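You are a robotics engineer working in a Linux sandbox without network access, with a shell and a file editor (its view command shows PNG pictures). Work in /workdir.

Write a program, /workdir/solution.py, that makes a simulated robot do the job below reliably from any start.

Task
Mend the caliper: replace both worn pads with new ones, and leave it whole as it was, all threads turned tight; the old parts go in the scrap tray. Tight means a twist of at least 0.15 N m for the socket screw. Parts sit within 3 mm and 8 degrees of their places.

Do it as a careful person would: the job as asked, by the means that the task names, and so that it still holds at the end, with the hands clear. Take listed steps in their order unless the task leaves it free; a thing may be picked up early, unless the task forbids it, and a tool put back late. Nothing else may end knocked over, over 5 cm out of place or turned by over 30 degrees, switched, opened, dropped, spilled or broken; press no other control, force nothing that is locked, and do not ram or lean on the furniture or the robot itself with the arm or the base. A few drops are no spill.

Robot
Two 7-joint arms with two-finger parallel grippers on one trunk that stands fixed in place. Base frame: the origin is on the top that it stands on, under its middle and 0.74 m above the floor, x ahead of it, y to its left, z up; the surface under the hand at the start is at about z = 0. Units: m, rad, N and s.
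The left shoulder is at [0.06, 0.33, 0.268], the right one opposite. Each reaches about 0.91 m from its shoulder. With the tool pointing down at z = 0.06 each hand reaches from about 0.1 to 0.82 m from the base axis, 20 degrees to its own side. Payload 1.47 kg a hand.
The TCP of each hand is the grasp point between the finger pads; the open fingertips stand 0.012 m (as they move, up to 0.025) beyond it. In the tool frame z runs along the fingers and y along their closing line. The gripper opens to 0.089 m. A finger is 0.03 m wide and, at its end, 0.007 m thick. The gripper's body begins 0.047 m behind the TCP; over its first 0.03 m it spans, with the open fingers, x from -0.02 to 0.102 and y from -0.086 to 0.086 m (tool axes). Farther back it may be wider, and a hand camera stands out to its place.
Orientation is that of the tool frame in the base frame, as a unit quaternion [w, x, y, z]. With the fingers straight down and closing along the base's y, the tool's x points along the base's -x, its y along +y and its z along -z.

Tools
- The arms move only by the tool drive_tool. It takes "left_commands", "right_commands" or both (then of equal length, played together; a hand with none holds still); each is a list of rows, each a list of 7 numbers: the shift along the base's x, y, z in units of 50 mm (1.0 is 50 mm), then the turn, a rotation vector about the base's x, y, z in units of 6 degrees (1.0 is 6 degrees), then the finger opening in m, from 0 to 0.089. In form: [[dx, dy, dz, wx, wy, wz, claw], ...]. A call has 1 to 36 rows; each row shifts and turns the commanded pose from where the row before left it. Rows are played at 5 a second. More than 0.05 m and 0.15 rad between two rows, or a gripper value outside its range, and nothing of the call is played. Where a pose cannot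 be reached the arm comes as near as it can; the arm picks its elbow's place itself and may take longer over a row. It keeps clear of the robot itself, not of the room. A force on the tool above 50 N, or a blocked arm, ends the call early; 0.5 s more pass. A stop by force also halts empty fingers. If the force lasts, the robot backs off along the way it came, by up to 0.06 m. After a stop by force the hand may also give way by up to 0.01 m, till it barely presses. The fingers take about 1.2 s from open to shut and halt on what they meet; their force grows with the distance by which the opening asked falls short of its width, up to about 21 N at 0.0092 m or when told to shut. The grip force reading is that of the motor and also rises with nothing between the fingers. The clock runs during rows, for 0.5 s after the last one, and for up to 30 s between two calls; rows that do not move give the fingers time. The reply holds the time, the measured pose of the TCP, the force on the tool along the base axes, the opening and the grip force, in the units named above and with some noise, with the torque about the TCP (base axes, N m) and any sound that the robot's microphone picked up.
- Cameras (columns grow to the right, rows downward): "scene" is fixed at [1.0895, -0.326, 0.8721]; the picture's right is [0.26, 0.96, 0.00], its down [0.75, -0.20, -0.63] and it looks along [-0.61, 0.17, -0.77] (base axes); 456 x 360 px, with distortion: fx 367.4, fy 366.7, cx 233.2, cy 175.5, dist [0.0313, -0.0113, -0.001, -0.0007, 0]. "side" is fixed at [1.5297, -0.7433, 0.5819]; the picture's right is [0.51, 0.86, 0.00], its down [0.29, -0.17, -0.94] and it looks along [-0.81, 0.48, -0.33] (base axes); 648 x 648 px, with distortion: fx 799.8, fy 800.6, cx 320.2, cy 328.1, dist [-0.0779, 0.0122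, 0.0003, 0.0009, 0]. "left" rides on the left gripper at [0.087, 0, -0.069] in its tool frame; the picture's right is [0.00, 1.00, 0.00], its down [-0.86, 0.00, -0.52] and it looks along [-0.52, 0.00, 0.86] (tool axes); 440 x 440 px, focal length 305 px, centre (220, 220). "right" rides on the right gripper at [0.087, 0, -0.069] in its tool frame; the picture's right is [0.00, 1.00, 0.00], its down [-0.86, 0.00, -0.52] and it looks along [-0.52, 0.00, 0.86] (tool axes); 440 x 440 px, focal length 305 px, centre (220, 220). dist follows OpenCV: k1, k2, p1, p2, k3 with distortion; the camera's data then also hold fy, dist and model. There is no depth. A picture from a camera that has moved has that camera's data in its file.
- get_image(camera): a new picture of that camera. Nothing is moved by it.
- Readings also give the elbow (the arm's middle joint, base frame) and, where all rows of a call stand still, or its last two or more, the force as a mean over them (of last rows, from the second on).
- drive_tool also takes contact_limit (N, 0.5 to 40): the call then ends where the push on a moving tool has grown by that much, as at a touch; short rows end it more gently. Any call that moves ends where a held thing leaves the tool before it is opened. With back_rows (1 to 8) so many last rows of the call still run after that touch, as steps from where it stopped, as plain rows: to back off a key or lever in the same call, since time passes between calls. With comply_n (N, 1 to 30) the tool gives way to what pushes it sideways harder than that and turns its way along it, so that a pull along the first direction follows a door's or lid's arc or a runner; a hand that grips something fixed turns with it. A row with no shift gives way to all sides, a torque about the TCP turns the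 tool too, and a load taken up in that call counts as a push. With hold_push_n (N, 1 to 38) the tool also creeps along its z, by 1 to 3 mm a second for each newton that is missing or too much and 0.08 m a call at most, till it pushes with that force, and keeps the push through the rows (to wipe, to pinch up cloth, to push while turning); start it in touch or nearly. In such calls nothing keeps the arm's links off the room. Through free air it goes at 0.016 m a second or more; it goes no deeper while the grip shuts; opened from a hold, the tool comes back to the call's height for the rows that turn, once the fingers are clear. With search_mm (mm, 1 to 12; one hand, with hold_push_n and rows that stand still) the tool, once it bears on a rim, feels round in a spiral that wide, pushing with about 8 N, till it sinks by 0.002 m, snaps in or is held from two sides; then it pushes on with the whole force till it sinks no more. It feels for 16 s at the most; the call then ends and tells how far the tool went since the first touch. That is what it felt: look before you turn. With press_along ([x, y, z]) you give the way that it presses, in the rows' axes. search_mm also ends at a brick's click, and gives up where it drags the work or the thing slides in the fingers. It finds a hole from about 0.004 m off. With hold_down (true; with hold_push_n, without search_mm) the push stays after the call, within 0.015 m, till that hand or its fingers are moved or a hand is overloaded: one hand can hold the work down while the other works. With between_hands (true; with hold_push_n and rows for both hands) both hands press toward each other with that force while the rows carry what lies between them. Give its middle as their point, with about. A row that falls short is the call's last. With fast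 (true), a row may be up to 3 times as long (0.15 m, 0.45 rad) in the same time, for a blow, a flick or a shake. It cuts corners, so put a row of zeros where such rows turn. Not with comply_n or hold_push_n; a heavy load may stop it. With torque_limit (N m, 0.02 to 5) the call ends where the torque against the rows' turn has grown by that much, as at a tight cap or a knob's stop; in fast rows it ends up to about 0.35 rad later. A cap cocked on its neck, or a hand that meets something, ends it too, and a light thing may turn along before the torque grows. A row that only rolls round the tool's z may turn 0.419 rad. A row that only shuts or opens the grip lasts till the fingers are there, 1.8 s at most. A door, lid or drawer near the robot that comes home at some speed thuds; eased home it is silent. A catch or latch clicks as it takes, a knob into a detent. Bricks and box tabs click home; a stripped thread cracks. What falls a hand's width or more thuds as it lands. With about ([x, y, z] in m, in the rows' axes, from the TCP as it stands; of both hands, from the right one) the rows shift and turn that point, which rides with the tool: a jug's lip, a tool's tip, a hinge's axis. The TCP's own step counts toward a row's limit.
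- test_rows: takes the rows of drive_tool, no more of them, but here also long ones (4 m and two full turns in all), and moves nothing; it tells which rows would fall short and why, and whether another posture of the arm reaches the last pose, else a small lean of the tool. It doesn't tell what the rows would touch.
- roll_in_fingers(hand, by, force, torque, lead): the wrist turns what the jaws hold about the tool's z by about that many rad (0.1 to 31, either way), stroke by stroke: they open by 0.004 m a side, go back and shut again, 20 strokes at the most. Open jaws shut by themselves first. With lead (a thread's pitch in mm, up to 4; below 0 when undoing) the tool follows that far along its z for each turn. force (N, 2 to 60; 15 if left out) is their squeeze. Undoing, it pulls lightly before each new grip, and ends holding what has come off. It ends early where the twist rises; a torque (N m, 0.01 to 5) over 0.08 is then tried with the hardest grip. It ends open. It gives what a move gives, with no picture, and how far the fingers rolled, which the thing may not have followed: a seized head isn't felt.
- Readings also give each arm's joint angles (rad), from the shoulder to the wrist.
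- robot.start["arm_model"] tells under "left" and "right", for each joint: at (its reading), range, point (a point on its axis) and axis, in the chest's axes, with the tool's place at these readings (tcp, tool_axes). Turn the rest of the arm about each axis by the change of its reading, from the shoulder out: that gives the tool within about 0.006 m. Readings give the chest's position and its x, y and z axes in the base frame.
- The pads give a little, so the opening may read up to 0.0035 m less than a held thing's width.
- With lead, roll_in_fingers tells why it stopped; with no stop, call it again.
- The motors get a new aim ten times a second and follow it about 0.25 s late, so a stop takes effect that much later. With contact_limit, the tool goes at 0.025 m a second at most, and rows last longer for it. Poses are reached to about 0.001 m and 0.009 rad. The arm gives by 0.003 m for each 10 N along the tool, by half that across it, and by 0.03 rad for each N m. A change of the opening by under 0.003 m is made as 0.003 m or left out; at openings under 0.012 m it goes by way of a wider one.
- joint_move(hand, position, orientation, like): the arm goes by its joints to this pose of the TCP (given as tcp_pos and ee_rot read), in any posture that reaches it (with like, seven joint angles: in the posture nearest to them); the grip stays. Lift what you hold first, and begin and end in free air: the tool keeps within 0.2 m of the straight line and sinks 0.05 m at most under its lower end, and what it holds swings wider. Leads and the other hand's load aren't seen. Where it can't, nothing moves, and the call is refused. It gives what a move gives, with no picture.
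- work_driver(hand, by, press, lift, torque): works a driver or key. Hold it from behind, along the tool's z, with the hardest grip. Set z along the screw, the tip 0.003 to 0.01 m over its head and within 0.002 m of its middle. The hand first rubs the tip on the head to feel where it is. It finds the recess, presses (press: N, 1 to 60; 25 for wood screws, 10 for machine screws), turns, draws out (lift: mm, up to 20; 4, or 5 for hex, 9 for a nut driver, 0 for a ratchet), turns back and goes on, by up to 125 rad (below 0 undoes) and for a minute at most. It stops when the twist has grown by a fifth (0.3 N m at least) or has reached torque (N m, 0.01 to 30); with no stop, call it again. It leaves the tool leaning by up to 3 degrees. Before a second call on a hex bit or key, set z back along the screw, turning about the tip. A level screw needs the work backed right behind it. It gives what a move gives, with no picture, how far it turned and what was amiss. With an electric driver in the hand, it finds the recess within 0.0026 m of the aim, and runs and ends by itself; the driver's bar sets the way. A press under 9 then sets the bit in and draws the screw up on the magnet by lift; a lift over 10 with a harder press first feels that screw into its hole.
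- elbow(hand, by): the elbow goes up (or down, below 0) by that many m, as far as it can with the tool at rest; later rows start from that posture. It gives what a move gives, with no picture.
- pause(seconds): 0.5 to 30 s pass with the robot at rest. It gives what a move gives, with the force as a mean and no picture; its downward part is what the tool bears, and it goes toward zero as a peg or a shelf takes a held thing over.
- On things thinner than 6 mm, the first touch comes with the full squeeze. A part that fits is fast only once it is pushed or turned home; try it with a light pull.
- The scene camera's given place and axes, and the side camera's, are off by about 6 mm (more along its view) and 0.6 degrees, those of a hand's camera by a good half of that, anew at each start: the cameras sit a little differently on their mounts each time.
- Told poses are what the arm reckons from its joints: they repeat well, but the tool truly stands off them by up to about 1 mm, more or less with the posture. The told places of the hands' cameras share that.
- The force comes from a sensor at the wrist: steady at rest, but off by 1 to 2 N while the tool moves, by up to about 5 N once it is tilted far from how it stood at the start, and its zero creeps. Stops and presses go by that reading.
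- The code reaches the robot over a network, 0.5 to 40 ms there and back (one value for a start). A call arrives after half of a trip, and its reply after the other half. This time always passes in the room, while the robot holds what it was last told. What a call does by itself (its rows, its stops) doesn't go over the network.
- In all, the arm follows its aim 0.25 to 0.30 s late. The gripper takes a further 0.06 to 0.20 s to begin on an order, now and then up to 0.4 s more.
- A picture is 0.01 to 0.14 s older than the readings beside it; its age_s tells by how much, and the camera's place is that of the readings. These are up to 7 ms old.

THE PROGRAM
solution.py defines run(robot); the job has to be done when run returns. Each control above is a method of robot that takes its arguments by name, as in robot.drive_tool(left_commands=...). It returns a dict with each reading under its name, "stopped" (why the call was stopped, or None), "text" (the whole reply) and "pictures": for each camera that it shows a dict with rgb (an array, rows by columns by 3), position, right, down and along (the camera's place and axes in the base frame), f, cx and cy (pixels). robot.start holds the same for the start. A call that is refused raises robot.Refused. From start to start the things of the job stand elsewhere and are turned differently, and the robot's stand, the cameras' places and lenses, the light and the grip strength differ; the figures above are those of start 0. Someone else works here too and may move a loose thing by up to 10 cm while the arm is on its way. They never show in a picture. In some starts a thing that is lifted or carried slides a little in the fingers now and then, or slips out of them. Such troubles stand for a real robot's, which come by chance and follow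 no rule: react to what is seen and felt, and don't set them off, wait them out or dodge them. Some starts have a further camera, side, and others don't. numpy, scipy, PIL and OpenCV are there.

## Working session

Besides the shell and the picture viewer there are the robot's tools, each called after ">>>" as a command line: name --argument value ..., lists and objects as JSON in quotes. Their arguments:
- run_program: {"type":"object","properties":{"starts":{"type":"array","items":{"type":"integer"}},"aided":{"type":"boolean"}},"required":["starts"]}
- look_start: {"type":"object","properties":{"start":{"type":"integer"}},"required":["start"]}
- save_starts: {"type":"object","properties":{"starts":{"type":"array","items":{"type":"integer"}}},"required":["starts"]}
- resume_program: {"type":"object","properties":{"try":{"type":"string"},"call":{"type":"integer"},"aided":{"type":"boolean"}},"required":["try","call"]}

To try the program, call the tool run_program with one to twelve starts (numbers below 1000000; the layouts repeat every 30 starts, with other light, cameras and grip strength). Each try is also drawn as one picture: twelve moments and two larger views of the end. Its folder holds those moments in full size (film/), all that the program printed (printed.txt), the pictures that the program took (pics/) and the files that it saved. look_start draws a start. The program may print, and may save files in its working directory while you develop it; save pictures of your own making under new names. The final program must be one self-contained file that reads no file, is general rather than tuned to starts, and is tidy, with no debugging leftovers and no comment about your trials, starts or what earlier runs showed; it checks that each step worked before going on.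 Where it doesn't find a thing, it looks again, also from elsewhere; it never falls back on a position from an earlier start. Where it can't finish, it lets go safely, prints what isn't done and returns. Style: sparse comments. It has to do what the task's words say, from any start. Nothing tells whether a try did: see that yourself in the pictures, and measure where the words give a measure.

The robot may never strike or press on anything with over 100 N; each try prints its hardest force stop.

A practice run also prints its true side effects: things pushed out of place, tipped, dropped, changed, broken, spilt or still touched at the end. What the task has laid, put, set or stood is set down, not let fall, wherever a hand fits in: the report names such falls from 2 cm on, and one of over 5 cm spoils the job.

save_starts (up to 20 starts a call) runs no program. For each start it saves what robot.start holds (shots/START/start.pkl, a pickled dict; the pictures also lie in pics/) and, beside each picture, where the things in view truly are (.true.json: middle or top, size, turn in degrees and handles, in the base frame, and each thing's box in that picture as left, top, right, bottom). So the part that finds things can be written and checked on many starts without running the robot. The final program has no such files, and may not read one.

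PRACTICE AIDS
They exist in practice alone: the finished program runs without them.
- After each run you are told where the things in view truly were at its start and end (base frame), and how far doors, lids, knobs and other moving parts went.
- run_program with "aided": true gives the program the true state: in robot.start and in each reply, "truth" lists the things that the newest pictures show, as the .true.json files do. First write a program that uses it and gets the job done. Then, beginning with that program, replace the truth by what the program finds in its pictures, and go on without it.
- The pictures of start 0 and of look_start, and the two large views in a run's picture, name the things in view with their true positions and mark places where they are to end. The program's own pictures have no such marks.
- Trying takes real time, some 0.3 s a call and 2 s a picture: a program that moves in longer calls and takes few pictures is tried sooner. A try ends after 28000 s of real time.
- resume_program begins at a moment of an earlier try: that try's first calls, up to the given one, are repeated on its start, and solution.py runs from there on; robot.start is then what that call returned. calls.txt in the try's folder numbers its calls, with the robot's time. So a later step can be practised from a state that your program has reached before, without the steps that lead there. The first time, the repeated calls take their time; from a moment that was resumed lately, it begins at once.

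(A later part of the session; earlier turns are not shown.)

```bash
cd /workdir && ls && wc -l src/*.py && cat build.py && cat e4.py && cat devtail.py | head -80
```

```text
P0.pkl
base0.py
base1.py
build.py
dev.py
devtail.py
e1.py
e2.py
e3.py
e4.py
e5.py
ed.py
g1.py
g2.py
g3.py
g4.py
g5.py
g6.py
geo.py
lib.py
m1.txt
m2.txt
mock.py
mont.py
p1.py
p2.py
p3.py
p4.py
pics
runs
shots
solution.py
src
src_v1
src_v2
start0
summ.py
t1.py
t10.py
t11.py
t12.py
t13.py
t14.py
t15.py
t16.py
t17.py
t18.py
t2.py
t3.py
t4.py
t5.py
t6.py
t7.py
t8.py
t9.py
v
  118 src/10_head.py
  163 src/20_shapes.py
  243 src/30_vision.py
  175 src/40_arm.py
  271 src/50_bench.py
  251 src/60_handling.py
  168 src/65_keeping.py
  182 src/70_screws.py
  115 src/80_job.py
 1686 total
import sys,glob,base64,re
src=''.join(open(f).read() for f in sorted(glob.glob('src/*.py')))
if len(sys.argv)>1 and sys.argv[1]!='final':
    src+=open('devtail.py').read()
    if len(sys.argv)>2: src+='\nBLOB=%r\n'%base64.b64encode(open(sys.argv[2],'rb').read()).decode()
    src+=open(sys.argv[1]).read()
else:
    src=''.join(l for l in src.splitlines(True) if not re.match(r'\s*trace\(',l))
compile(src,'s','exec'); open('solution.py','w').write(src); print(src.count('\n'),'lines')
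def run(robot): dev_run(robot)

# ---- development only
import pickle, base64, traceback, time as _time
np.set_printoptions(precision=4, suppress=True, linewidth=200)
_LAST = {}
def trace(*a):
    out = []
    for x in a:
        if isinstance(x, np.ndarray) and x.shape == (6,): x = np.round(x * 1000, 1)
        if isinstance(x, (float, np.floating)): x = round(float(x), 4)
        if isinstance(x, str) and x.startswith('stopped in row'): x = x[:70].replace('the force on the tool changed by as m', 'TOUCH')
        out.append(x)
    print('[%d %.0fs]' % (_LAST.get('n', 0), _LAST.get('t', 0)), *out)
class Spy:
    def __init__(s, robot, extra=None):
        s._r = robot; s.Refused = robot.Refused; s.start = dict(extra or {}); s.start.update(robot.start)
        if extra: s.start['pictures'] = extra['pictures']
    def __getattr__(s, k):
        f = getattr(s._r, k)
        def g(**kw):
            r = f(**kw); _LAST['n'] = _LAST.get('n', 0) + 1; _LAST['t'] = r.get('t', _LAST.get('t', 0))
            for t in (r.get('truth') or []) if k == 'get_image' else []:
                if 'centre' in t:
                    key = (t['name'], tuple(t['centre']), t.get('yaw'))
                    if key not in _LAST.setdefault('seen', set()):
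                        _LAST['seen'].add(key); _LAST['n'] > 16 and trace('     TRUE', t['name'], t['centre'], t.get('yaw'), t.get('size'))
            ex = [l for l in r['text'].split('\n') if l and not l.startswith(('left_', 'right_', 'chest', 't:', 'stops so far', 'left joints', 'right joints'))]
            if ex and k != 'get_image': trace('  <%s>' % k, ' | '.join(ex)[:330].replace('the force on the tool changed by as much as was asked; the commanded pose now lies on the row\'s line, as far along as the tool got', 'TOUCH'))
            return r
        return g
SHAPES = {k: v for k, v in globals().items() if isinstance(v, Shape)}
def save_state(job, tag):
    name = lambda s: next(k for k, v in SHAPES.items() if v is s)
    st = dict(n=_LAST['n'], side=job.arm.side, mount=job.arm.mount, home=job.arm.home, claw=job.arm.claw, aim=job.arm.aim,
              things=[(t.name, name(t.shape), t.pose, t.base and t.base.name) for t in job.things.values()],
              seats={t.name: [(b.name, T) for b, T in t.seats] for t in job.things.values()}, lost=[t.name for t in job.things.values() if t.lost], held=job.held and job.held.name, hold=job.hold, grasp=tuple(getattr(job, 'grasp', ()) or ()), tag=tag,
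              start={k: (v if k != 'pictures' else dict.fromkeys(v)) for k, v in job.robot.start.items() if k in ('arm_model', 'pictures')})
    pickle.dump(st, open('state_%03d.pkl' % _LAST['n'], 'wb')); trace('STATE', tag)
def load_state(cls, robot, blob):
    st = pickle.loads(base64.b64decode(blob)); _LAST['n'] = st['n']
    job = cls(Spy(robot, st['start'])); job.arm = a = [a for a in job.arms if a.side == st['side']][0]
    a.mount, a.home, a.claw, a.aim = st['mount'], st['home'], st['claw'], st['aim']
    for n, s, T, b in st['things']: job.add(n, SHAPES[s], T)
    for n, s, T, b in st['things']: job.things[n].base = b and job.things[b]
    job.held, job.hold = st['held'] and job.things[st['held']], st['hold']
    for t in job.things.values():
        t.seats = [(job.things[b], T) for b, T in st['seats'][t.name]] if 'seats' in st else [(t.base, inv(t.base.pose) @ t.pose)] if t.base else []
    for n in st.get('lost', ()): job.things[n].lost = True
    if len(st['grasp']) == 5: job.grasp = Grip(*st['grasp'])
    return job, st['tag']

def dev_run(robot, stop=99):
    if 'BLOB' in globals():
        job, tag = load_state(Job, robot, BLOB); first = 0 if isinstance(tag, str) else tag
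    else:
        job = Job(Spy(robot)); job.attempt(job.prepare); first = 0; save_state(job, 0)
        for t in job.things.values(): trace(t.name, t.pose[:3, 3], np.degrees(yaw_of(t.pose)))
    try:
        for k, (name, step) in list(enumerate(job.steps()))[first:stop]:
            trace('=====', k, name); job.attempt(step); save_state(job, k + 1)
        job.withdraw(); print('ALL DONE')
    except Exception:
        print(traceback.format_exc()); job.arm.view(); job.fixed_views()
```

```bash
cd /workdir && cat src/10_head.py src/20_shapes.py
```

```text
"""Replaces both brake pads of a caliper: screws, bar, springs and pads out, then all back in."""
import copy
import itertools
from collections import namedtuple
from contextlib import suppress
from functools import cached_property, partial

import cv2
import numpy as np
from scipy.optimize import least_squares
from scipy.spatial.transform import Rotation

X, Y, Z = np.eye(3)
MM = 0.001
rad = np.radians
norm = np.linalg.norm


# ---------------------------------------------------------------- poses

def turn(vector):
    return cv2.Rodrigues(np.asarray(vector, float))[0]


def turn_of(R):
    return Rotation.from_matrix(R[:3, :3]).as_rotvec()


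def pose(p=(0, 0, 0), R=None):
    T = np.eye(4)
    T[:3, 3] = p
    if R is not None:
        T[:3, :3] = R
    return T


def spin(vector):
    return pose(R=turn(vector))


def flat(x, y, yaw, z=0.0):
    return pose((x, y, z), turn(Z * yaw))


def inv(T):
    return pose(-T[:3, :3].T @ T[:3, 3], T[:3, :3].T)


def at(T, points):
    return np.asarray(points, float) @ T[:3, :3].T + T[:3, 3]


def yaw_of(T):
    return np.arctan2(T[1, 0], T[0, 0])


def wrap(angle):
    return (angle + np.pi) % (2 * np.pi) - np.pi


def nudged(T, twist):
    """T shifted by twist[:3] and turned by twist[3:] about its own origin, in the outer axes."""
    return pose(T[:3, 3] + twist[:3], turn(twist[3:]) @ T[:3, :3])


def gap_between(A, B):
    return np.r_[B[:3, 3] - A[:3, 3], turn_of(B[:3, :3] @ A[:3, :3].T)]


def raised(T, height):
    return pose(Z * height) @ T


def upright(T):
    return T[2, 2] > np.cos(rad(12))


DOWN = np.diag([-1.0, 1.0, -1.0, 1.0])
CORNERS = np.array(list(itertools.product((-1, 1), repeat=3)))


def box(x0, x1, y0, y1, z0, z1):
    """A box from its bounds in mm, as (pose of its middle, half sizes)."""
    lo, hi = np.array([x0, y0, z0]) * MM, np.array([x1, y1, z1]) * MM
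    return pose((lo + hi) / 2), np.abs(hi - lo) / 2


def placed(T, boxes):
    return [(T @ B, half) for B, half in boxes]


def grown(boxes, margin):
    return [(B, half + margin) for B, half in boxes]


def in_boxes(boxes, points):
    """The points in each box's own frame (box, axis, point), and the boxes' half sizes."""
    frames, halves = (np.array(column) for column in zip(*boxes))
    back = frames[:, :3, :3].transpose(0, 2, 1)
    return back @ np.transpose(points) - back @ frames[:, :3, 3:], halves[..., None]


def clearance(balls, boxes):
    """The least gap between any of the balls (x, y, z, radius) and any of the boxes."""
    points, halves = in_boxes(boxes, balls[:, :3])
    d = np.abs(points) - halves
    return (norm(np.maximum(d, 0), axis=1) + np.minimum(d.max(1), 0) - balls[:, 3]).min()


def hidden(eye, points, boxes):
    """Which points lie behind one of the boxes, seen from eye."""
    local, halves = in_boxes(boxes, np.vstack([eye, points]))
    eye, rays = local[..., :1], local[..., 1:] - local[..., :1] + 1e-12
    halves = np.maximum(halves - 0.6 * MM, 0.1 * MM)
    a, b = (-halves - eye) / rays, (halves - eye) / rays
    near, far = np.minimum(a, b).max(1), np.maximum(a, b).min(1)
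    return ((near < far) & (near < 1) & (far > 0)).any(0)


# ---------------------------------------------------------------- shapes (mm)

def line(a, b, count, aside=0.0):
    """Points on a straight edge, each with the edge's direction and how far aside it shows, from wherever it is seen."""
    a, b = np.array(a, float), np.array(b, float)
    along = (b - a) / norm(b - a)
    return np.c_[np.linspace(a + 1.2 * along, b - 1.2 * along, count), np.tile(np.r_[along, aside], (count, 1))]


def rod(bottom, top, radius, count):
    return np.vstack([line((0, 0, bottom), (0, 0, top), count, aside) for aside in (-radius, radius)])


def outline(corners, counts):
    return np.vstack([line(a, b, n) for a, b, n in zip(corners, corners[1:], counts) if n])


def frame(x, y, z, nx, ny):
    return outline([(-x, -y, z), (x, -y, z), (x, y, z), (-x, y, z), (-x, -y, z)], (nx, ny, nx, ny))


def ring(x, y, z, radius, count=16):
    c, s = np.cos(np.arange(count) * 2 * np.pi / count), np.sin(np.arange(count) * 2 * np.pi / count)
    return np.c_[x + radius * c, y + radius * s, z + 0 * c, -s, c, 0 * c, 0 * c]


def mirrored(axes, *edges):
    edges = np.vstack(edges)
    for axis in axes:
        edges = np.vstack([edges, edges * (1 - 2 * (np.arange(7) % 3 == 'xy'.index(axis)))])
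    return edges


def twinned(axes, *blocks):
    blocks = list(blocks)
    for k in (2 * 'xy'.index(axis) for axis in axes):
        blocks += [b[:k] + (-b[k + 1], -b[k]) + b[k + 2:] for b in blocks if b[k] != -b[k + 1]]
    return blocks


# bounds of hue (degrees), saturation and brightness against the bench's
TINTS = {
    'red': ((-8, 10), (0.42, 2), (0.15, 9)),
    'orange': ((13, 26), (0.55, 2), (0.5, 9)),
    'yellow': ((38, 56), (0.45, 2), (0.6, 9)),
    'wood': ((25, 37), (0.3, 0.65), (0.3, 9)),
    'brown': ((11, 25), (0.42, 0.75), (0.15, 1.05)),
    'blue': ((212, 240), (0.35, 2), (0.12, 9)),
    'slate': ((195, 235), (0.08, 0.4), (0.15, 0.8)),
    'black': ((-99, 399), (-1, 0.3), (-1, 0.62)),
    'white': ((-99, 399), (-1, 0.14), (1.1, 9)),
}
TINT = {name: k for k, name in enumerate(TINTS)}


class Shape:
    """Boxes for clearance and hiding, sharp edges for fitting and coloured dots for searching."""

    def __init__(self, blocks, edges, pitch=8.0):
        self.boxes = [box(*b[:6]) for b in blocks]
        self.edges = np.vstack(edges) * [MM, MM, MM, 1, 1, 1, MM]
        self.corners = np.vstack([at(B, CORNERS * half) for B, half in self.boxes])
        self.middle = (self.corners.min(0) + self.corners.max(0)) / 2
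        dots = [np.zeros((0, 4))]
        for b in (b for b in blocks if len(b) > 6):
            lo, hi = np.array(b[0:6:2], float), np.array(b[1:6:2], float)
            counts = np.maximum(np.round((hi - lo) / pitch), 1).astype(int)
            grid = [l + (h - l) * (np.arange(n) + 0.5) / n for l, h, n in zip(lo, hi, counts)]
            for axis, bound in itertools.product(range(3), (lo, hi)):
                face = grid[:axis] + [[bound[axis]]] + grid[axis + 1:]
                dots.append(list(itertools.product(*face, [TINT[b[6]]])))
        dots = np.vstack(dots)
        self.dots, self.tints = dots[:, :3] * MM, dots[:, 3].astype(int)

    def joined(self, other, T):
        """This shape with another one standing at T in it."""
        both = copy.copy(self)
        both.boxes = self.boxes + placed(T, other.boxes)
        moved = np.c_[at(T, other.edges[:, :3]), other.edges[:, 3:6] @ T[:3, :3].T, other.edges[:, 6]]
        both.edges = np.vstack([self.edges, moved])
        both.dots, both.tints = np.vstack([self.dots, at(T, other.dots)]), np.r_[self.tints, other.tints]
        return both

    def lying(self, angle):
        """The pose in which it rests with its middle over the origin, tipped about its x by that many degrees."""
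        T = spin(X * rad(angle)) @ pose(-self.middle)
        return raised(T, -at(T, self.corners)[:, 2].min())


def pad_shape(tint, lining):
    """Origin under the middle of the back plate; the lining faces +y."""
    plate = outline([(0, 2.5, 68), (15, 2.5, 68), (15, 2.5, 52), (52, 2.5, 52), (52, 2.5, 0), (0, 2.5, 0)],
                    (5, 4, 10, 12, 10))
    return Shape(
        [(-52, 52, -2.5, 2.5, 0, 52, tint), (-15, 15, -2.5, 2.5, 52, 68, tint), (-42, 42, 2.5, lining, 3, 49)],
        [mirrored('xy', plate),
         mirrored('x', outline([(1, lining, 49), (42.2, lining, 49), (42.2, lining, 3), (1, lining, 3)], (8, 6, 4)))], 5.0)


# x runs along the pads and y along the bar; the origin is on the bench
CALIPER = Shape(
    twinned('xy', (-127, 127, -80, 80, 0, 6, 'slate'), (-96, 96, -58, 58, 6, 36, 'slate'),
            (-81, 81, 30, 49, 30, 84.5, 'red'), (55, 81, -30, 30, 30, 84.5, 'red'),
            (20, 52, 49, 68, 42, 74, 'red'), (-17, 17, 45, 76, 45, 108.8, 'red'),
            (14, 17, 45, 76, 108.8, 114.6), (-17, 17, 73, 76, 108.8, 114.6),
            (43.2, 54.6, -20.3, 20.3, 40, 85.3), (-43, 43, -9, 9, 30, 72), (66, 76, 33, 43, 84, 100)),
    [mirrored('x', outline([(43.2, -20.3, 85.3), (54.6, -20.3, 85.3), (54.6, 20.3, 85.3), (43.2, 20.3, 85.3),
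                            (43.2, -20.3, 85.3)], (5, 14, 5, 14)), line((81.7, -36, 84.1), (81.7, 36, 84.1), 16)),
     mirrored('xy', line((20, 49.5, 84.1), (68, 49.5, 84.1), 10), line((17, 46, 114.6), (17, 74, 114.6), 10)),
     mirrored('y', line((-50, 29.7, 85.1), (50, 29.7, 85.1), 20), line((-13, 76, 114.6), (13, 76, 114.6), 10),
              ring(0, 58, 108.8, 4.7))], 14.0)
BAR = Shape(
    twinned('y', (-12, 12, -71, 71, 0, 11.3, 'black'), (-12, 12, -32, 32, 11.3, 19.5, 'black'),
            (-12, 12, 32, 37, 11.3, 15.4)),
    [mirrored('xy', outline([(0, 32.1, 19.5), (12, 32.1, 19.5), (12, 0, 19.5)], (4, 10)),
              outline([(0, 42, 11.3), (12, 42, 11.3), (12, 71, 11.3), (0, 71, 11.3)], (4, 8, 4)),
              outline([(12, 0, 0), (12, 71, 0), (0, 71, 0)], (12, 4)))])
SCREW = Shape([(-4.6, 4.6, -4.6, 4.6, 0, 8), (-2.8, 2.8, -2.8, 2.8, -20, 0)],
              [ring(0, 0, 8, 6.4, 20), ring(0, 0, 0, 6.4, 12), rod(0, 8, 6.4, 3), rod(-20, 0, 3.9, 8)])
SPRING = Shape(
    twinned('x', (-17.6, 17.6, -5.2, 5.2, 16.4, 18), (16, 17.6, -5.2, 5.2, 0, 18), (17.6, 40, -6.6, 6.6, -0.4, 1.2)),
    [frame(17.6, 5.25, 18, 10, 4),
     mirrored('xy', outline([(17.6, 5.25, 18), (17.6, 5.25, 1.2), (17.6, 6.6, 1.2), (40.1, 6.6, 1.2), (40.1, 0, 1.2)],
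                            (5, 0, 7, 3)))])
WORN_PAD, NEW_PAD = pad_shape('brown', 7.5), pad_shape('blue', 13.8)
# origin at the tip; the handle lies along x
KEY = Shape(
    [(-34.5, 34.5, -5, 5, 79, 90), (-31, 31, -8.8, 8.8, 79, 90, 'yellow'), (-31, 31, -5, 5, 75, 95, 'yellow'),
     (-2.6, 2.6, -2.6, 2.6, 0, 75)],
    [frame(31.3, 5.05, 95, 18, 6), rod(1, 60, 3.25, 14),
     mirrored('y', line((-31, 9, 90.4), (31, 9, 90.4), 16), line((-31, 9, 78.7), (31, 9, 78.7), 10),
              line((-31, 5, 74.6), (31, 5, 74.6), 10)),
     mirrored('x', line((35, -5, 90.4), (35, 5, 90.4), 6), line((35, -5, 78.7), (35, 5, 78.7), 6),
              line((3, -2.3, 0), (3, 2.3, 0), 6))], 6.0)
HOLDER = Shape(
    [(-65.8, 65.8, -24.9, 24.9, 0, 35.8, 'wood')],
    [frame(65.9, 25, 35.8, 20, 10), frame(65.9, 25, 0, 12, 6),
     ring(-35, 0, 35.8, 5.1, 12), ring(11.4, 0, 35.8, 5.4, 12), ring(47.2, 0, 35.8, 5.4, 12)], 12.0)
RACK = Shape(
    twinned('xy', (-66, 66, 34.7, 48, 0, 25.8, 'wood'), (-66, 66, -14.7, 14.7, 0, 25.8, 'wood'),
            (54.3, 66, 14.7, 34.7, 0, 25.8, 'wood'), (-66, 66, -48, 48, 0, 5.8)),
    [frame(66.1, 48.1, 25.8, 20, 16), frame(66.1, 48.1, 0, 12, 10),
     mirrored('y', frame(54.3, 10, 25.8, 14, 5) + [0, 24.7, 0, 0, 0, 0, 0])], 12.0)
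TRAY = Shape(
    twinned('xy', (-85, 85, -85, 85, 0, 4, 'orange'), (-85, 85, 80, 85, 4, 30, 'orange'),
            (80, 85, -80, 80, 4, 30, 'orange')),
    [frame(85, 85, 30, 20, 20), frame(85, 85, 0, 12, 12)], 22.0)
BOARD = Shape(
    [(-210, 210, 0, 4, 0, 302), (-190, -115, 0, 0, 158, 178, 'red'), (-75, 25, 0, 0, 25, 52, 'red'),
     (72, 88, 0, 0, 25, 95, 'red'), (165, 180, 0, 0, 25, 95, 'red'), (30, 200, 0, 0, 275, 295, 'white'),
     (-200, 200, 0, 0, 132, 148, 'white'), (42, 66, 0, 0, 10, 120, 'white'), (186, 206, 0, 0, 10, 120, 'white')],
    [outline([(-210, 0, 0), (210, 0, 0), (210, 0, 302), (-210, 0, 302), (-210, 0, 0)], (30, 24, 30, 24))], 14.0)
LEAFLET = Shape([(-210, 210, -92, 96, 0, 2), (-3, 3, -20, 80, 0, 120)],
                [line((-210, -92, 0), (210, -92, 0), 2)]).joined(
    BOARD, pose((0, -0.096, 0.003), turn(X * -0.524)))

BAR_SEAT = pose((0, 0, 0.109))
SCREWS_IN_BAR = [pose((0, s * 0.058, 0.011)) for s in (-1, 1)]
SPRING_SEATS = [pose((0, s * 0.0241, 0.09)) for s in (-1, 1)]
PAD_SEATS = [flat(0, -0.0243, 0, 0.038), flat(0, 0.0243, np.pi, 0.038)]
PADS_IN_RACK = [pose((0, s * 0.0247 - 0.00625, 0.0058), turn(X * -0.075)) for s in (-1, 1)]
KEY_IN_HOLDER = flat(-0.035, 0, np.pi / 2, 0.006)
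```

```bash
cd /workdir && cat src/30_vision.py src/40_arm.py
```

```text
# ---------------------------------------------------------------- pictures

def camera_pose(picture):
    u, _, vt = np.linalg.svd(np.c_[picture['right'], picture['down'], picture['along']])
    return pose(picture['position'], u @ vt)


class View:
    """One picture with its camera's pose and the boxes of the hand that may hide things in it."""

    def __init__(self, picture, mount=np.eye(4), blinds=()):
        self.rgb = np.asarray(picture['rgb'])[..., :3]
        self.told = camera_pose(picture)
        self.camera = self.told @ mount
        self.focal = float(picture['f']), float(picture.get('fy', picture['f']))
        self.centre = float(picture['cx']) - 0.5, float(picture['cy']) - 0.5
        self.dist = [float(k) for k in picture.get('dist', (0, 0))[:2]]
        self.size = np.array(self.rgb.shape[1::-1])
        self.blinds = list(blinds)
        self.tone = cv2.GaussianBlur(np.sqrt(self.rgb.astype(np.float32) / 255 + 0.02), (0, 0), 0.7)

    def pixels(self, x, y, z):
        """Columns and rows of points given in the camera's frame."""
        z = np.maximum(z, 1e-3)
        x, y = np.clip(x / z, -1.5, 1.5), np.clip(y / z, -1.5, 1.5)
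        if any(self.dist):
            r2 = x * x + y * y
            bulge = 1 + r2 * (self.dist[0] + self.dist[1] * r2)
            x, y = x * bulge, y * bulge
        return x * self.focal[0] + self.centre[0], y * self.focal[1] + self.centre[1]

    def project(self, points, camera=None):
        return np.transpose(self.pixels(*at(inv(self.camera if camera is None else camera), points).T))

    def inside(self, uv, rim=3):
        return ((uv > rim) & (uv < self.size - 1 - rim)).all(-1)

    def read(self, maps, layers, points, shifts):
        """For each shift of the points, the values of their layers there and which of them are in the picture."""
        to_camera, (width, height) = inv(self.camera), self.size.tolist()
        u, v = self.pixels(*(np.float32(at(to_camera, points).T[:, None])
                             + np.float32(to_camera[:3, :3] @ shifts.T)[..., None]))
        inside = (u > 1) & (u < width - 2) & (v > 1) & (v < height - 2)
        cells = ((v + 0.5).astype(np.int32) + np.int32(layers * height)) * width + (u + 0.5).astype(np.int32)
        return maps.take(cells, mode='clip'), inside

    @cached_property
    def tint_maps(self):
        """For each tint, how well each pixel suits it, from 0 to 255."""
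        rgb = cv2.GaussianBlur(self.rgb.astype(np.float32), (0, 0), 0.8) + 2
        plain = (rgb.max(2) < 1.35 * rgb.min(2)) & (rgb.mean(2) > 60)
        rgb = rgb / np.median(rgb[plain] if plain.any() else rgb.reshape(-1, 3), axis=0)
        hue, *rest = cv2.split(cv2.cvtColor(rgb.astype(np.float32), cv2.COLOR_RGB2HSV))
        planes = [(hue + 60) % 360 - 60] + rest
        return np.array([np.uint8(255 * np.prod([np.clip(np.minimum(plane - lo, hi - plane) / blur + 0.5, 0, 1)
                                                 for plane, (lo, hi), blur in zip(planes, bounds, (6, 0.1, 0.15))], 0))
                         for bounds in TINTS.values()])

    @cached_property
    def edge_maps(self):
        """For eight directions, the distance in eighths of a pixel to an edge that runs across it."""
        gx, gy = (cv2.Sobel(self.tone, -1, *d, scale=1 / 8) for d in ((1, 0), (0, 1)))
        xx, xy, yy = (gx * gx).sum(2), (gx * gy).sum(2), (gy * gy).sum(2)
        strength, angle = np.sqrt(xx + yy), 0.5 * np.arctan2(2 * xy, xx - yy)
        v, u = np.indices(strength.shape, np.float32)
        sides = [cv2.remap(strength, u + s * np.cos(angle), v + s * np.sin(angle), cv2.INTER_LINEAR) for s in (-1, 1)]
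        crest = (strength >= np.maximum(*sides)) & (strength > 0.014)
        edges = [crest & (np.abs(np.cos(angle - k * np.pi / 8)) > np.cos(0.3)) for k in range(8)]
        return np.array([np.uint8(np.minimum(cv2.distanceTransform(np.uint8(~edge), cv2.DIST_L2, 3), 31) * 8 + 0.5)
                         for edge in edges])

    def without(self, boxes):
        """This view with all clues wiped out where the boxes show."""
        mask, view = np.zeros(self.rgb.shape[:2], np.uint8), copy.copy(self)
        for B, half in boxes:
            cv2.fillConvexPoly(mask, cv2.convexHull(np.int32(self.project(at(B, CORNERS * half)))), 255)
        view.tint_maps, view.edge_maps = self.tint_maps & ~mask, self.edge_maps | mask
        return view

    def edges_of(self, shape, T, others):
        """The shape's edge points that show, with their pixels and the normals there."""
        points, ways = at(T, shape.edges[:, :3]), shape.edges[:, 3:6] @ T[:3, :3].T
        sides = np.cross(ways, points - self.camera[:3, 3])
        points = points + sides * shape.edges[:, 6:] / (norm(sides, axis=1, keepdims=True) + 1e-9)
        shows = ~hidden(self.camera[:3, 3], points, placed(T, shape.boxes) + others + self.blinds)
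        uv = self.project(points[shows])
        along = self.project(points[shows] + ways[shows] * MM) - uv
        normals = along[:, ::-1] * [-1, 1] / (norm(along, axis=1, keepdims=True) + 1e-9)
        return points[shows], uv, normals

    def edge_offsets(self, uv, normals, radius):
        """How far along each normal the likeliest edge lies, and a weight for it."""
        steps = np.arange(-radius - 1, radius + 1.01, 0.25)
        probe = (uv[:, None] + normals[:, None] * steps[:, None]).astype(np.float32)
        tone = cv2.remap(self.tone, probe[..., 0], probe[..., 1], cv2.INTER_CUBIC)
        rise, steps = norm(tone[:, 4:] - tone[:, :-4], axis=2), steps[3:-3]
        before, mid, after = rise[:, :-2], rise[:, 1:-1], rise[:, 2:]
        merit = (mid >= before) * (mid > after) * np.minimum(mid, 0.12) * np.exp(-0.85 * (steps / radius) ** 2)
        best = np.arange(len(uv)), merit.argmax(1)
        fine = 0.125 * (before - after)[best] / np.minimum((before - 2 * mid + after)[best], -1e-9)
        found = (merit[best] > 0) & (mid[best] > 0.015) & self.inside(uv)
        return steps[best[1]] + np.clip(fine, -0.25, 0.25), found * np.minimum(mid[best] / 0.06, 1)


def grid(a, b, span, step):
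    """Shifts on a square lattice in the plane of the directions a and b."""
    ticks = np.arange(-round(span / step), round(span / step) + 1) * step
    return (ticks[:, None, None] * a + ticks[:, None] * b).reshape(-1, 3)


def thinned(count, most):
    return np.linspace(0, count - 1, min(count, most)).astype(int)


def scan(shape, poses, shifts, views, others=(), blur=2 * MM):
    """The best of the poses, each tried with each shift, by edges and colours; with its score from 0 to 1."""
    best, middle = (-1, poses[0]), poses[0][:3, 3]
    views = [view for view in views if view.inside(view.project(middle), -250)]
    for T in poses:
        total, count = np.zeros((2, 2, len(shifts)))
        for view in views:
            points, _, normals = view.edges_of(shape, T, list(others))
            layers = np.round(np.arctan2(normals[:, 1], normals[:, 0]) / (np.pi / 8)).astype(int) % 8
            reach = np.clip(blur * view.focal[0] / norm(middle - view.camera[:3, 3]), 1, 8)
            clues = [(view.edge_maps, layers, points, np.exp(-0.5 * (np.arange(256) / 8 / reach) ** 2))]
            if len(shape.dots):
                dots = at(T, shape.dots)
                shows = ~hidden(view.camera[:3, 3], dots, placed(T, shape.boxes) + list(others) + view.blinds)
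                clues.append((view.tint_maps, shape.tints[shows], dots[shows], np.arange(256) / 255))
            for k, (maps, layers, points, worth) in enumerate(clues):
                some = thinned(len(points), 120)
                values, inside = view.read(maps, layers[some], points[some], shifts)
                total[k] += (np.float32(worth).take(values) * inside).sum(1)
                count[k] += inside.sum(1)
        scores = (total / (count + 12))[:2 if len(shape.dots) else 1].mean(0)
        if scores.max() > best[0]:
            best = scores.max(), pose(T[:3, 3] + shifts[scores.argmax()], T[:3, :3])
    return best


def refine(shape, T, views, spread, others=(), axes=None, radii=(4, 3, 2.5, 2, 1.5, 1.5)):
    """Fits the edges. The pose may move by about spread (3 shifts, 3 turns) in the frame axes.

    Gives the pose and the share of the edge points that lie on an edge."""
    axes = flat(*T[:2, 3], yaw_of(T), T[2, 3]) if axes is None else axes
    start, twist, share = T, np.zeros(6), 0.0
    for radius in radii:
        A, b, hits = [np.diag(1 / np.asarray(spread))], [-twist / spread], []
        for view in views:
            points, uv, normals = view.edges_of(shape, T, list(others))
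            if not view.inside(uv).any():
                continue
            offsets, weights = view.edge_offsets(uv, normals, radius)
            hits += list(((np.abs(offsets) < 0.9) & (weights > 0.3))[view.inside(uv)])
            ways = [np.tile(w, (len(uv), 1)) for w in axes[:3, :3].T]
            ways += [np.cross(w, points - axes[:3, 3]) for w in ways]
            slopes = np.array([((view.project(points + w * 1e-5) - uv) * normals).sum(1) / 1e-5 for w in ways]).T
            weights = np.sqrt(weights / (1 + (offsets / (0.35 * radius)) ** 2)) / 0.7
            A.append(slopes * weights[:, None])
            b.append(offsets * weights)
        twist = twist + np.linalg.lstsq(np.vstack(A), np.concatenate(b), rcond=None)[0]
        T = axes @ nudged(np.eye(4), twist) @ inv(axes) @ start
        share = sum(hits) / (len(hits) + 5)
    return T, share


def spread_of(x, y, z, rx, ry, rz):
    """A spread from mm and degrees."""
    return np.r_[np.array([x, y, z]) * MM, rad([rx, ry, rz])]


STANDING = spread_of(5, 5, 0.4, 0.15, 0.15, 4)


def yawed(T, angles):
    return [nudged(T, np.r_[0, 0, 0, 0, 0, a]) for a in rad(angles)]


def search(shape, poses, views, span, others=()):
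    """Finds a thing that stands on the bench within span of one of the poses."""
    _, T = scan(shape, poses, grid(X, Y, span, 6 * MM), views, others, 4 * MM)
    return scan(shape, yawed(T, np.arange(-8, 9, 2)), grid(X, Y, 7.5 * MM, 1.5 * MM), views, others, 1.2 * MM)


def sight(shape, T, view, spread, others):
    """Fits a shape near the pose T. Gives the pose and the share of its edges that match."""
    _, found = scan(shape, yawed(T, np.degrees(spread[5]) * np.array([0, -1, -0.5, 0.5, 1])),
                    grid(X, Y, 2 * spread[0], spread[0] / 3), [view], others, spread[0] / 3)
    kept, moved = (refine(shape, start, [view], spread, others, radii=(3, 2.5, 2, 1.5, 1.5)) for start in (T, found))
    return moved if moved[1] > kept[1] + 0.05 else kept


def climb(shape, T, views, others):
    """Fits a shape that may lie any way, from a rough pose. Gives its score, the share of edges and the pose."""
    cube = np.array(list(itertools.product(range(-2, 3), repeat=3)))
    for step in np.array([5, 5, 4, 3, 3, 2, 1.5, 1]) * MM:
        middle = pose(at(T, shape.middle))
        turns = [middle @ spin(way * step * 55) @ inv(middle) @ T for way in np.vstack([0 * X, X, Y, Z, -X, -Y, -Z])]
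        _, T = scan(shape, turns, cube * step, views, others, step * 0.8)
    T, share = refine(shape, T, views, spread_of(2, 2, 2, 3, 3, 3), others, pose(at(T, shape.middle)))
    return scan(shape, [T], np.zeros((1, 3)), views, others, MM)[0], share, T


def likely_spots(views, tint, height, width, centre, radius):
    """The places on the bench, within radius of centre, where most of a colour shows at that height."""
    x, y = np.meshgrid(*(np.arange(-radius, radius, 0.01) + c for c in centre[:2]))
    total, seen = np.zeros(x.shape), np.full(x.shape, 0.5)
    for view in views:
        values, inside = view.read(view.tint_maps, TINT[tint], np.c_[x.flat, y.flat, 0 * x.ravel()], Z[None] * height)
        total, seen = total + (values * inside).reshape(x.shape), seen + inside.reshape(x.shape)
    heat, spots = cv2.GaussianBlur(total / seen, (0, 0), width / 0.03), []
    heat[np.hypot(x - centre[0], y - centre[1]) > radius] = -1
    for _ in range(5):
        k = heat.argmax()
        spots.append((x.flat[k], y.flat[k]))
        heat[np.hypot(x - x.flat[k], y - y.flat[k]) < max(0.6 * width, 0.05)] = -1
    return spots


def mount_from(shape, T, views):
    """The hand camera's true pose against its told one, and the pose of the shape, from several views."""
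    points = shape.edges[::4, :3]
    targets = []
    for view in views:
        _, own = search(shape, yawed(T, (-10, 0, 10)), [view], 24 * MM)
        own, share = refine(shape, own, [view], spread_of(4, 4, 6, 1, 1, 2), axes=own @ pose(Z * 0.1),
                            radii=(5, 4, 3, 3, 2, 2, 1.5, 1.5))
        if share > 0.5:
            targets.append((view, view.project(at(own, points))))
    if len(targets) < 3:
        return None
    spread = np.r_[spread_of(4, 4, 5, 0.6, 0.6, 0.6), spread_of(30, 30, 0.3, 0.05, 0.05, 20)]

    def misses(x):
        mount, stand = nudged(np.eye(4), (x * spread)[:6]), nudged(T, (x * spread)[6:])
        return np.concatenate([x] + [0.2 * (view.project(at(stand, points), view.told @ mount) - uv).ravel()
                                     for view, uv in targets])

    x = least_squares(misses, np.zeros(12), loss='soft_l1').x
    if np.sqrt(np.mean(misses(x)[12:] ** 2)) / 0.2 > 1.2:
        return None
    return nudged(np.eye(4), (x * spread)[:6]), nudged(T, (x * spread)[6:])

# ---------------------------------------------------------------- the arm

class Trouble(Exception):
    """A step did not work."""


OPEN = 0.089
ROBOT = [box(-55, 55, -55, 55, 0, 150), box(-70, 25, -25, 25, 150, 500), box(-140, 0, -25, 25, 500, 1000),
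         box(-10, 130, 260, 400, 0, 330), box(-10, 130, -400, -260, 0, 330)]


def tip_at(opening):
    """How far the fingertips stand beyond the TCP."""
    return np.interp(opening, (0.025, 0.04, 0.06, 0.075, 0.089), (0.0253, 0.0243, 0.0214, 0.0177, 0.0125))


def hand_balls(opening):
    """Balls that fill the fingers, the gripper's body and the camera, in the tool frame."""
    side, tip = opening / 2 / MM, tip_at(opening) / MM
    finger = [(x, side + 3.3, tip - up, 3.2) for x in (-11.7, -6, 0, 6, 11.7) for up in (3.2, 8, 13)]
    finger += [(x, side + 6, tip - up, 6) for x in (-9, 0, 9) for up in (21, 29, 37)]
    finger += [(x, side + y, tip - up, r) for x in (-6, 6) for y, up, r in ((10, 46, 10), (17, 54, 10), (24, 62, 11))]
    finger += [(0, side / 2 + 32, -60, 20), (0, 25, -85, 32)]
    body = [(0, 0, -125, 52), (0, 0, -175, 47), (83, 0, -82, 30), (60, 0, -110, 28)]
    return np.array(finger + [(x, -y, z, r) for x, y, z, r in finger] + body) * MM


def finger_boxes(opening):
    side, tip = opening / 2 / MM, tip_at(opening) / MM
    blocks = twinned('y', (-17, 17, side - 1.5, side + 9, tip - 45, tip + 1.5),
                     (-17, 17, side, side + 14, tip - 45, tip - 13), (-18, 18, side - 6, side + 40, -80, tip - 37))
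    return [box(*b) for b in blocks]


def balls_at(T, balls):
    return np.c_[at(T, balls[:, :3]), balls[:, 3]]


class Arm:
    """One arm: its readings, its kinematics and its moves."""

    def __init__(self, robot, side):
        self.robot, self.side = robot, side
        model = robot.start['arm_model'][side]
        chest = pose(robot.start['chest position'], np.transpose(robot.start['chest axes']))
        self.zero, self.limits = np.array(model['at']), np.array(model['range'])
        self.points, self.axes = at(chest, model['point']), np.array(model['axis']) @ chest[:3, :3].T
        self.axes /= norm(self.axes, axis=1, keepdims=True)
        self.shoulder = self.points[1]
        self.mount = np.eye(4)
        self.note(robot.start)
        self.home, self.aim, self.claw = self.pose, self.pose, OPEN

    def note(self, reply):
        def reading(name):
            return np.array(reply[f'{self.side}_{name}'], float)

        self.pose = pose(reading('tcp_pos'), Rotation.from_quat(np.roll(reading('ee_rot'), -1)).as_matrix())
        self.joints, self.opening = reading('joint angles'), float(reading('opening'))
        self.force = reading('mean force' if f'{self.side}_mean force' in reply else 'wrist_force')
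        self.moment = reading('moment')
        self.stopped = reply['stopped']
        return reply

    def chain(self, joints):
        """The tool's pose and each joint's point and axis at these angles."""
        T, points, axes = np.eye(4), [], []
        for point, axis, angle in zip(self.points, self.axes, joints - self.zero):
            points.append(T[:3, :3] @ point + T[:3, 3])
            axes.append(T[:3, :3] @ axis)
            R = turn(axis * angle)
            T = T @ pose(point - R @ point, R)
        return T @ self.home, np.array(points), np.array(axes)

    def posture(self, T, seed=None, roll=2.7):
        """Joint angles for the pose T with the elbow up and room to every limit, or None."""
        wrist = at(T, -0.247 * Z) - self.shoulder
        if norm(wrist) > 0.73:
            return None
        if seed is None:
            heading = np.arctan2(wrist[1], wrist[0]) * self.axes[0, 2]
            for bend in (0.8, -0.9):
                seed = np.array([heading, 2 * norm(wrist) - 0.8, 0, 3.4 - 2.8 * norm(wrist), 0, bend, 0])
                own, _, axes = self.chain(seed)
                seed[6] = yaw_of(inv(own) @ T) * (axes[6] @ own[:3, 2])
                joints = self.posture(T, seed, roll)
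                if joints is not None:
                    break
            return joints
        joints = np.array(seed, float)
        for _ in range(30):
            own, points, axes = self.chain(joints)
            miss = gap_between(own, T) * [1, 1, 1, 0.3, 0.3, 0.3]
            J = np.vstack([np.cross(axes, own[:3, 3] - points).T, 0.3 * axes.T, 0.01 * np.eye(7)[2]])
            step = np.linalg.solve(J.T @ J + 1e-5 * np.eye(7), J.T @ np.r_[miss, -0.01 * joints[2]])
            joints += step / max(1, norm(step) / 0.5)
            if norm(step) < 0.005:
                break
        joints[6] = wrap(joints[6])
        lo, hi = self.limits.T + [[0.06], [-0.06]]
        good = norm(miss) < 0.002 and (joints > lo).all() and (joints < hi).all()
        return joints if good and abs(joints[6]) < roll and joints[3] > 0.7 else None

    def link_balls(self, joints):
        tool, points, axes = self.chain(joints)
        wrist, flange = points[4], at(tool, -0.247 * Z)
        root = wrist - axes[4] * (axes[4] @ (wrist - points[3]))
        bracket = self.shoulder - np.sign(self.shoulder[1]) * axes[1] * 0.085
        out = (points[2] - self.shoulder) * 0.42
        way = [bracket, bracket + out, self.shoulder + out, points[2], points[3], root, wrist, flange]
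        radii = (0.05, 0.05, 0.051, 0.078, 0.07, 0.058, 0.066)
        return tool, np.array([np.r_[a + (b - a) * k / 4, r] for a, b, r in zip(way, way[1:], radii) for k in range(5)])

    def jump(self, T, joints):
        """Goes by the joints to the pose T in the given posture."""
        middle = (self.joints + joints) / 2
        if norm(self.chain(middle)[0][:3, 3] - (self.pose + T)[:3, 3] / 2) > 0.17:
            self.jump(self.chain(middle)[0], middle)
            if self.stopped:
                return
        quaternion = np.roll(Rotation.from_matrix(T[:3, :3]).as_quat(), 1)
        try:
            self.note(self.robot.joint_move(hand=self.side, position=T[:3, 3].tolist(),
                                            orientation=quaternion.tolist(), like=list(map(float, joints))))
            self.aim = self.pose if self.stopped else T
        except self.robot.Refused:
            way = [self.aim] + [self.chain(between)[0] for between in np.linspace(self.joints, joints, 12)[1:-1]] + [T]
            self.play([step for A, B in zip(way, way[1:]) for step in self.leg(A, B)])

    def play(self, steps, **options):
        """Plays steps, each a pose and an opening. True if nothing stopped them."""
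        for first in range(0, len(steps), 36):
            rows = []
            for T, claw in steps[first:first + 36]:
                rows.append((gap_between(self.aim, T) / np.repeat([0.05, rad(6)], 3)).tolist() + [float(claw)])
                self.aim, self.claw = T, claw
            self.note(self.robot.drive_tool(**{f'{self.side}_commands': rows}, **options))
            if self.stopped:
                self.aim = self.pose
                return False
        return True

    def leg(self, A, B, step=0.035, claw=None):
        """Steps on the straight way from A to B."""
        gap = gap_between(A, B)
        count = int(np.ceil(max(norm(gap[:3]) / step, norm(gap[3:]) / 0.14, 1e-6) - 1e-9))
        return [(nudged(A, gap * k / count), self.claw if claw is None else claw) for k in range(1, count + 1)]

    def roll(self, A, angle, step=0.4):
        """Steps that turn A about the upright through its TCP."""
        count = int(np.ceil(abs(angle) / step))
        return [(nudged(A, np.r_[0, 0, 0, 0, 0, angle * k / count]), self.claw) for k in range(1, count + 1)]

    def move(self, T, step=0.035, claw=None, **options):
        return self.play(self.leg(self.aim, T, step, claw), **options)

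    def grip(self, claw):
        return self.play([(self.aim, claw)] * 2)

    def rest(self):
        return self.play([(self.aim, self.claw)] * 3)

    def settle(self, T, point, within=0.35 * MM):
        """Trims the aim until a point that rides with the tool is where T puts it. Gives the trim."""
        for _ in range(4):
            miss = at(T, point) - at(self.pose, point)
            if norm(miss[:2]) < within or norm(miss) > 0.006:
                break
            self.play([(nudged(self.aim, np.r_[miss, 0, 0, 0]), self.claw)] * 2)
        return self.aim[:3, 3] - T[:3, 3]

    def view(self):
        picture = self.robot.get_image(camera=self.side)['pictures'][self.side]
        return View(picture, self.mount, placed(self.pose, finger_boxes(self.opening)))
```

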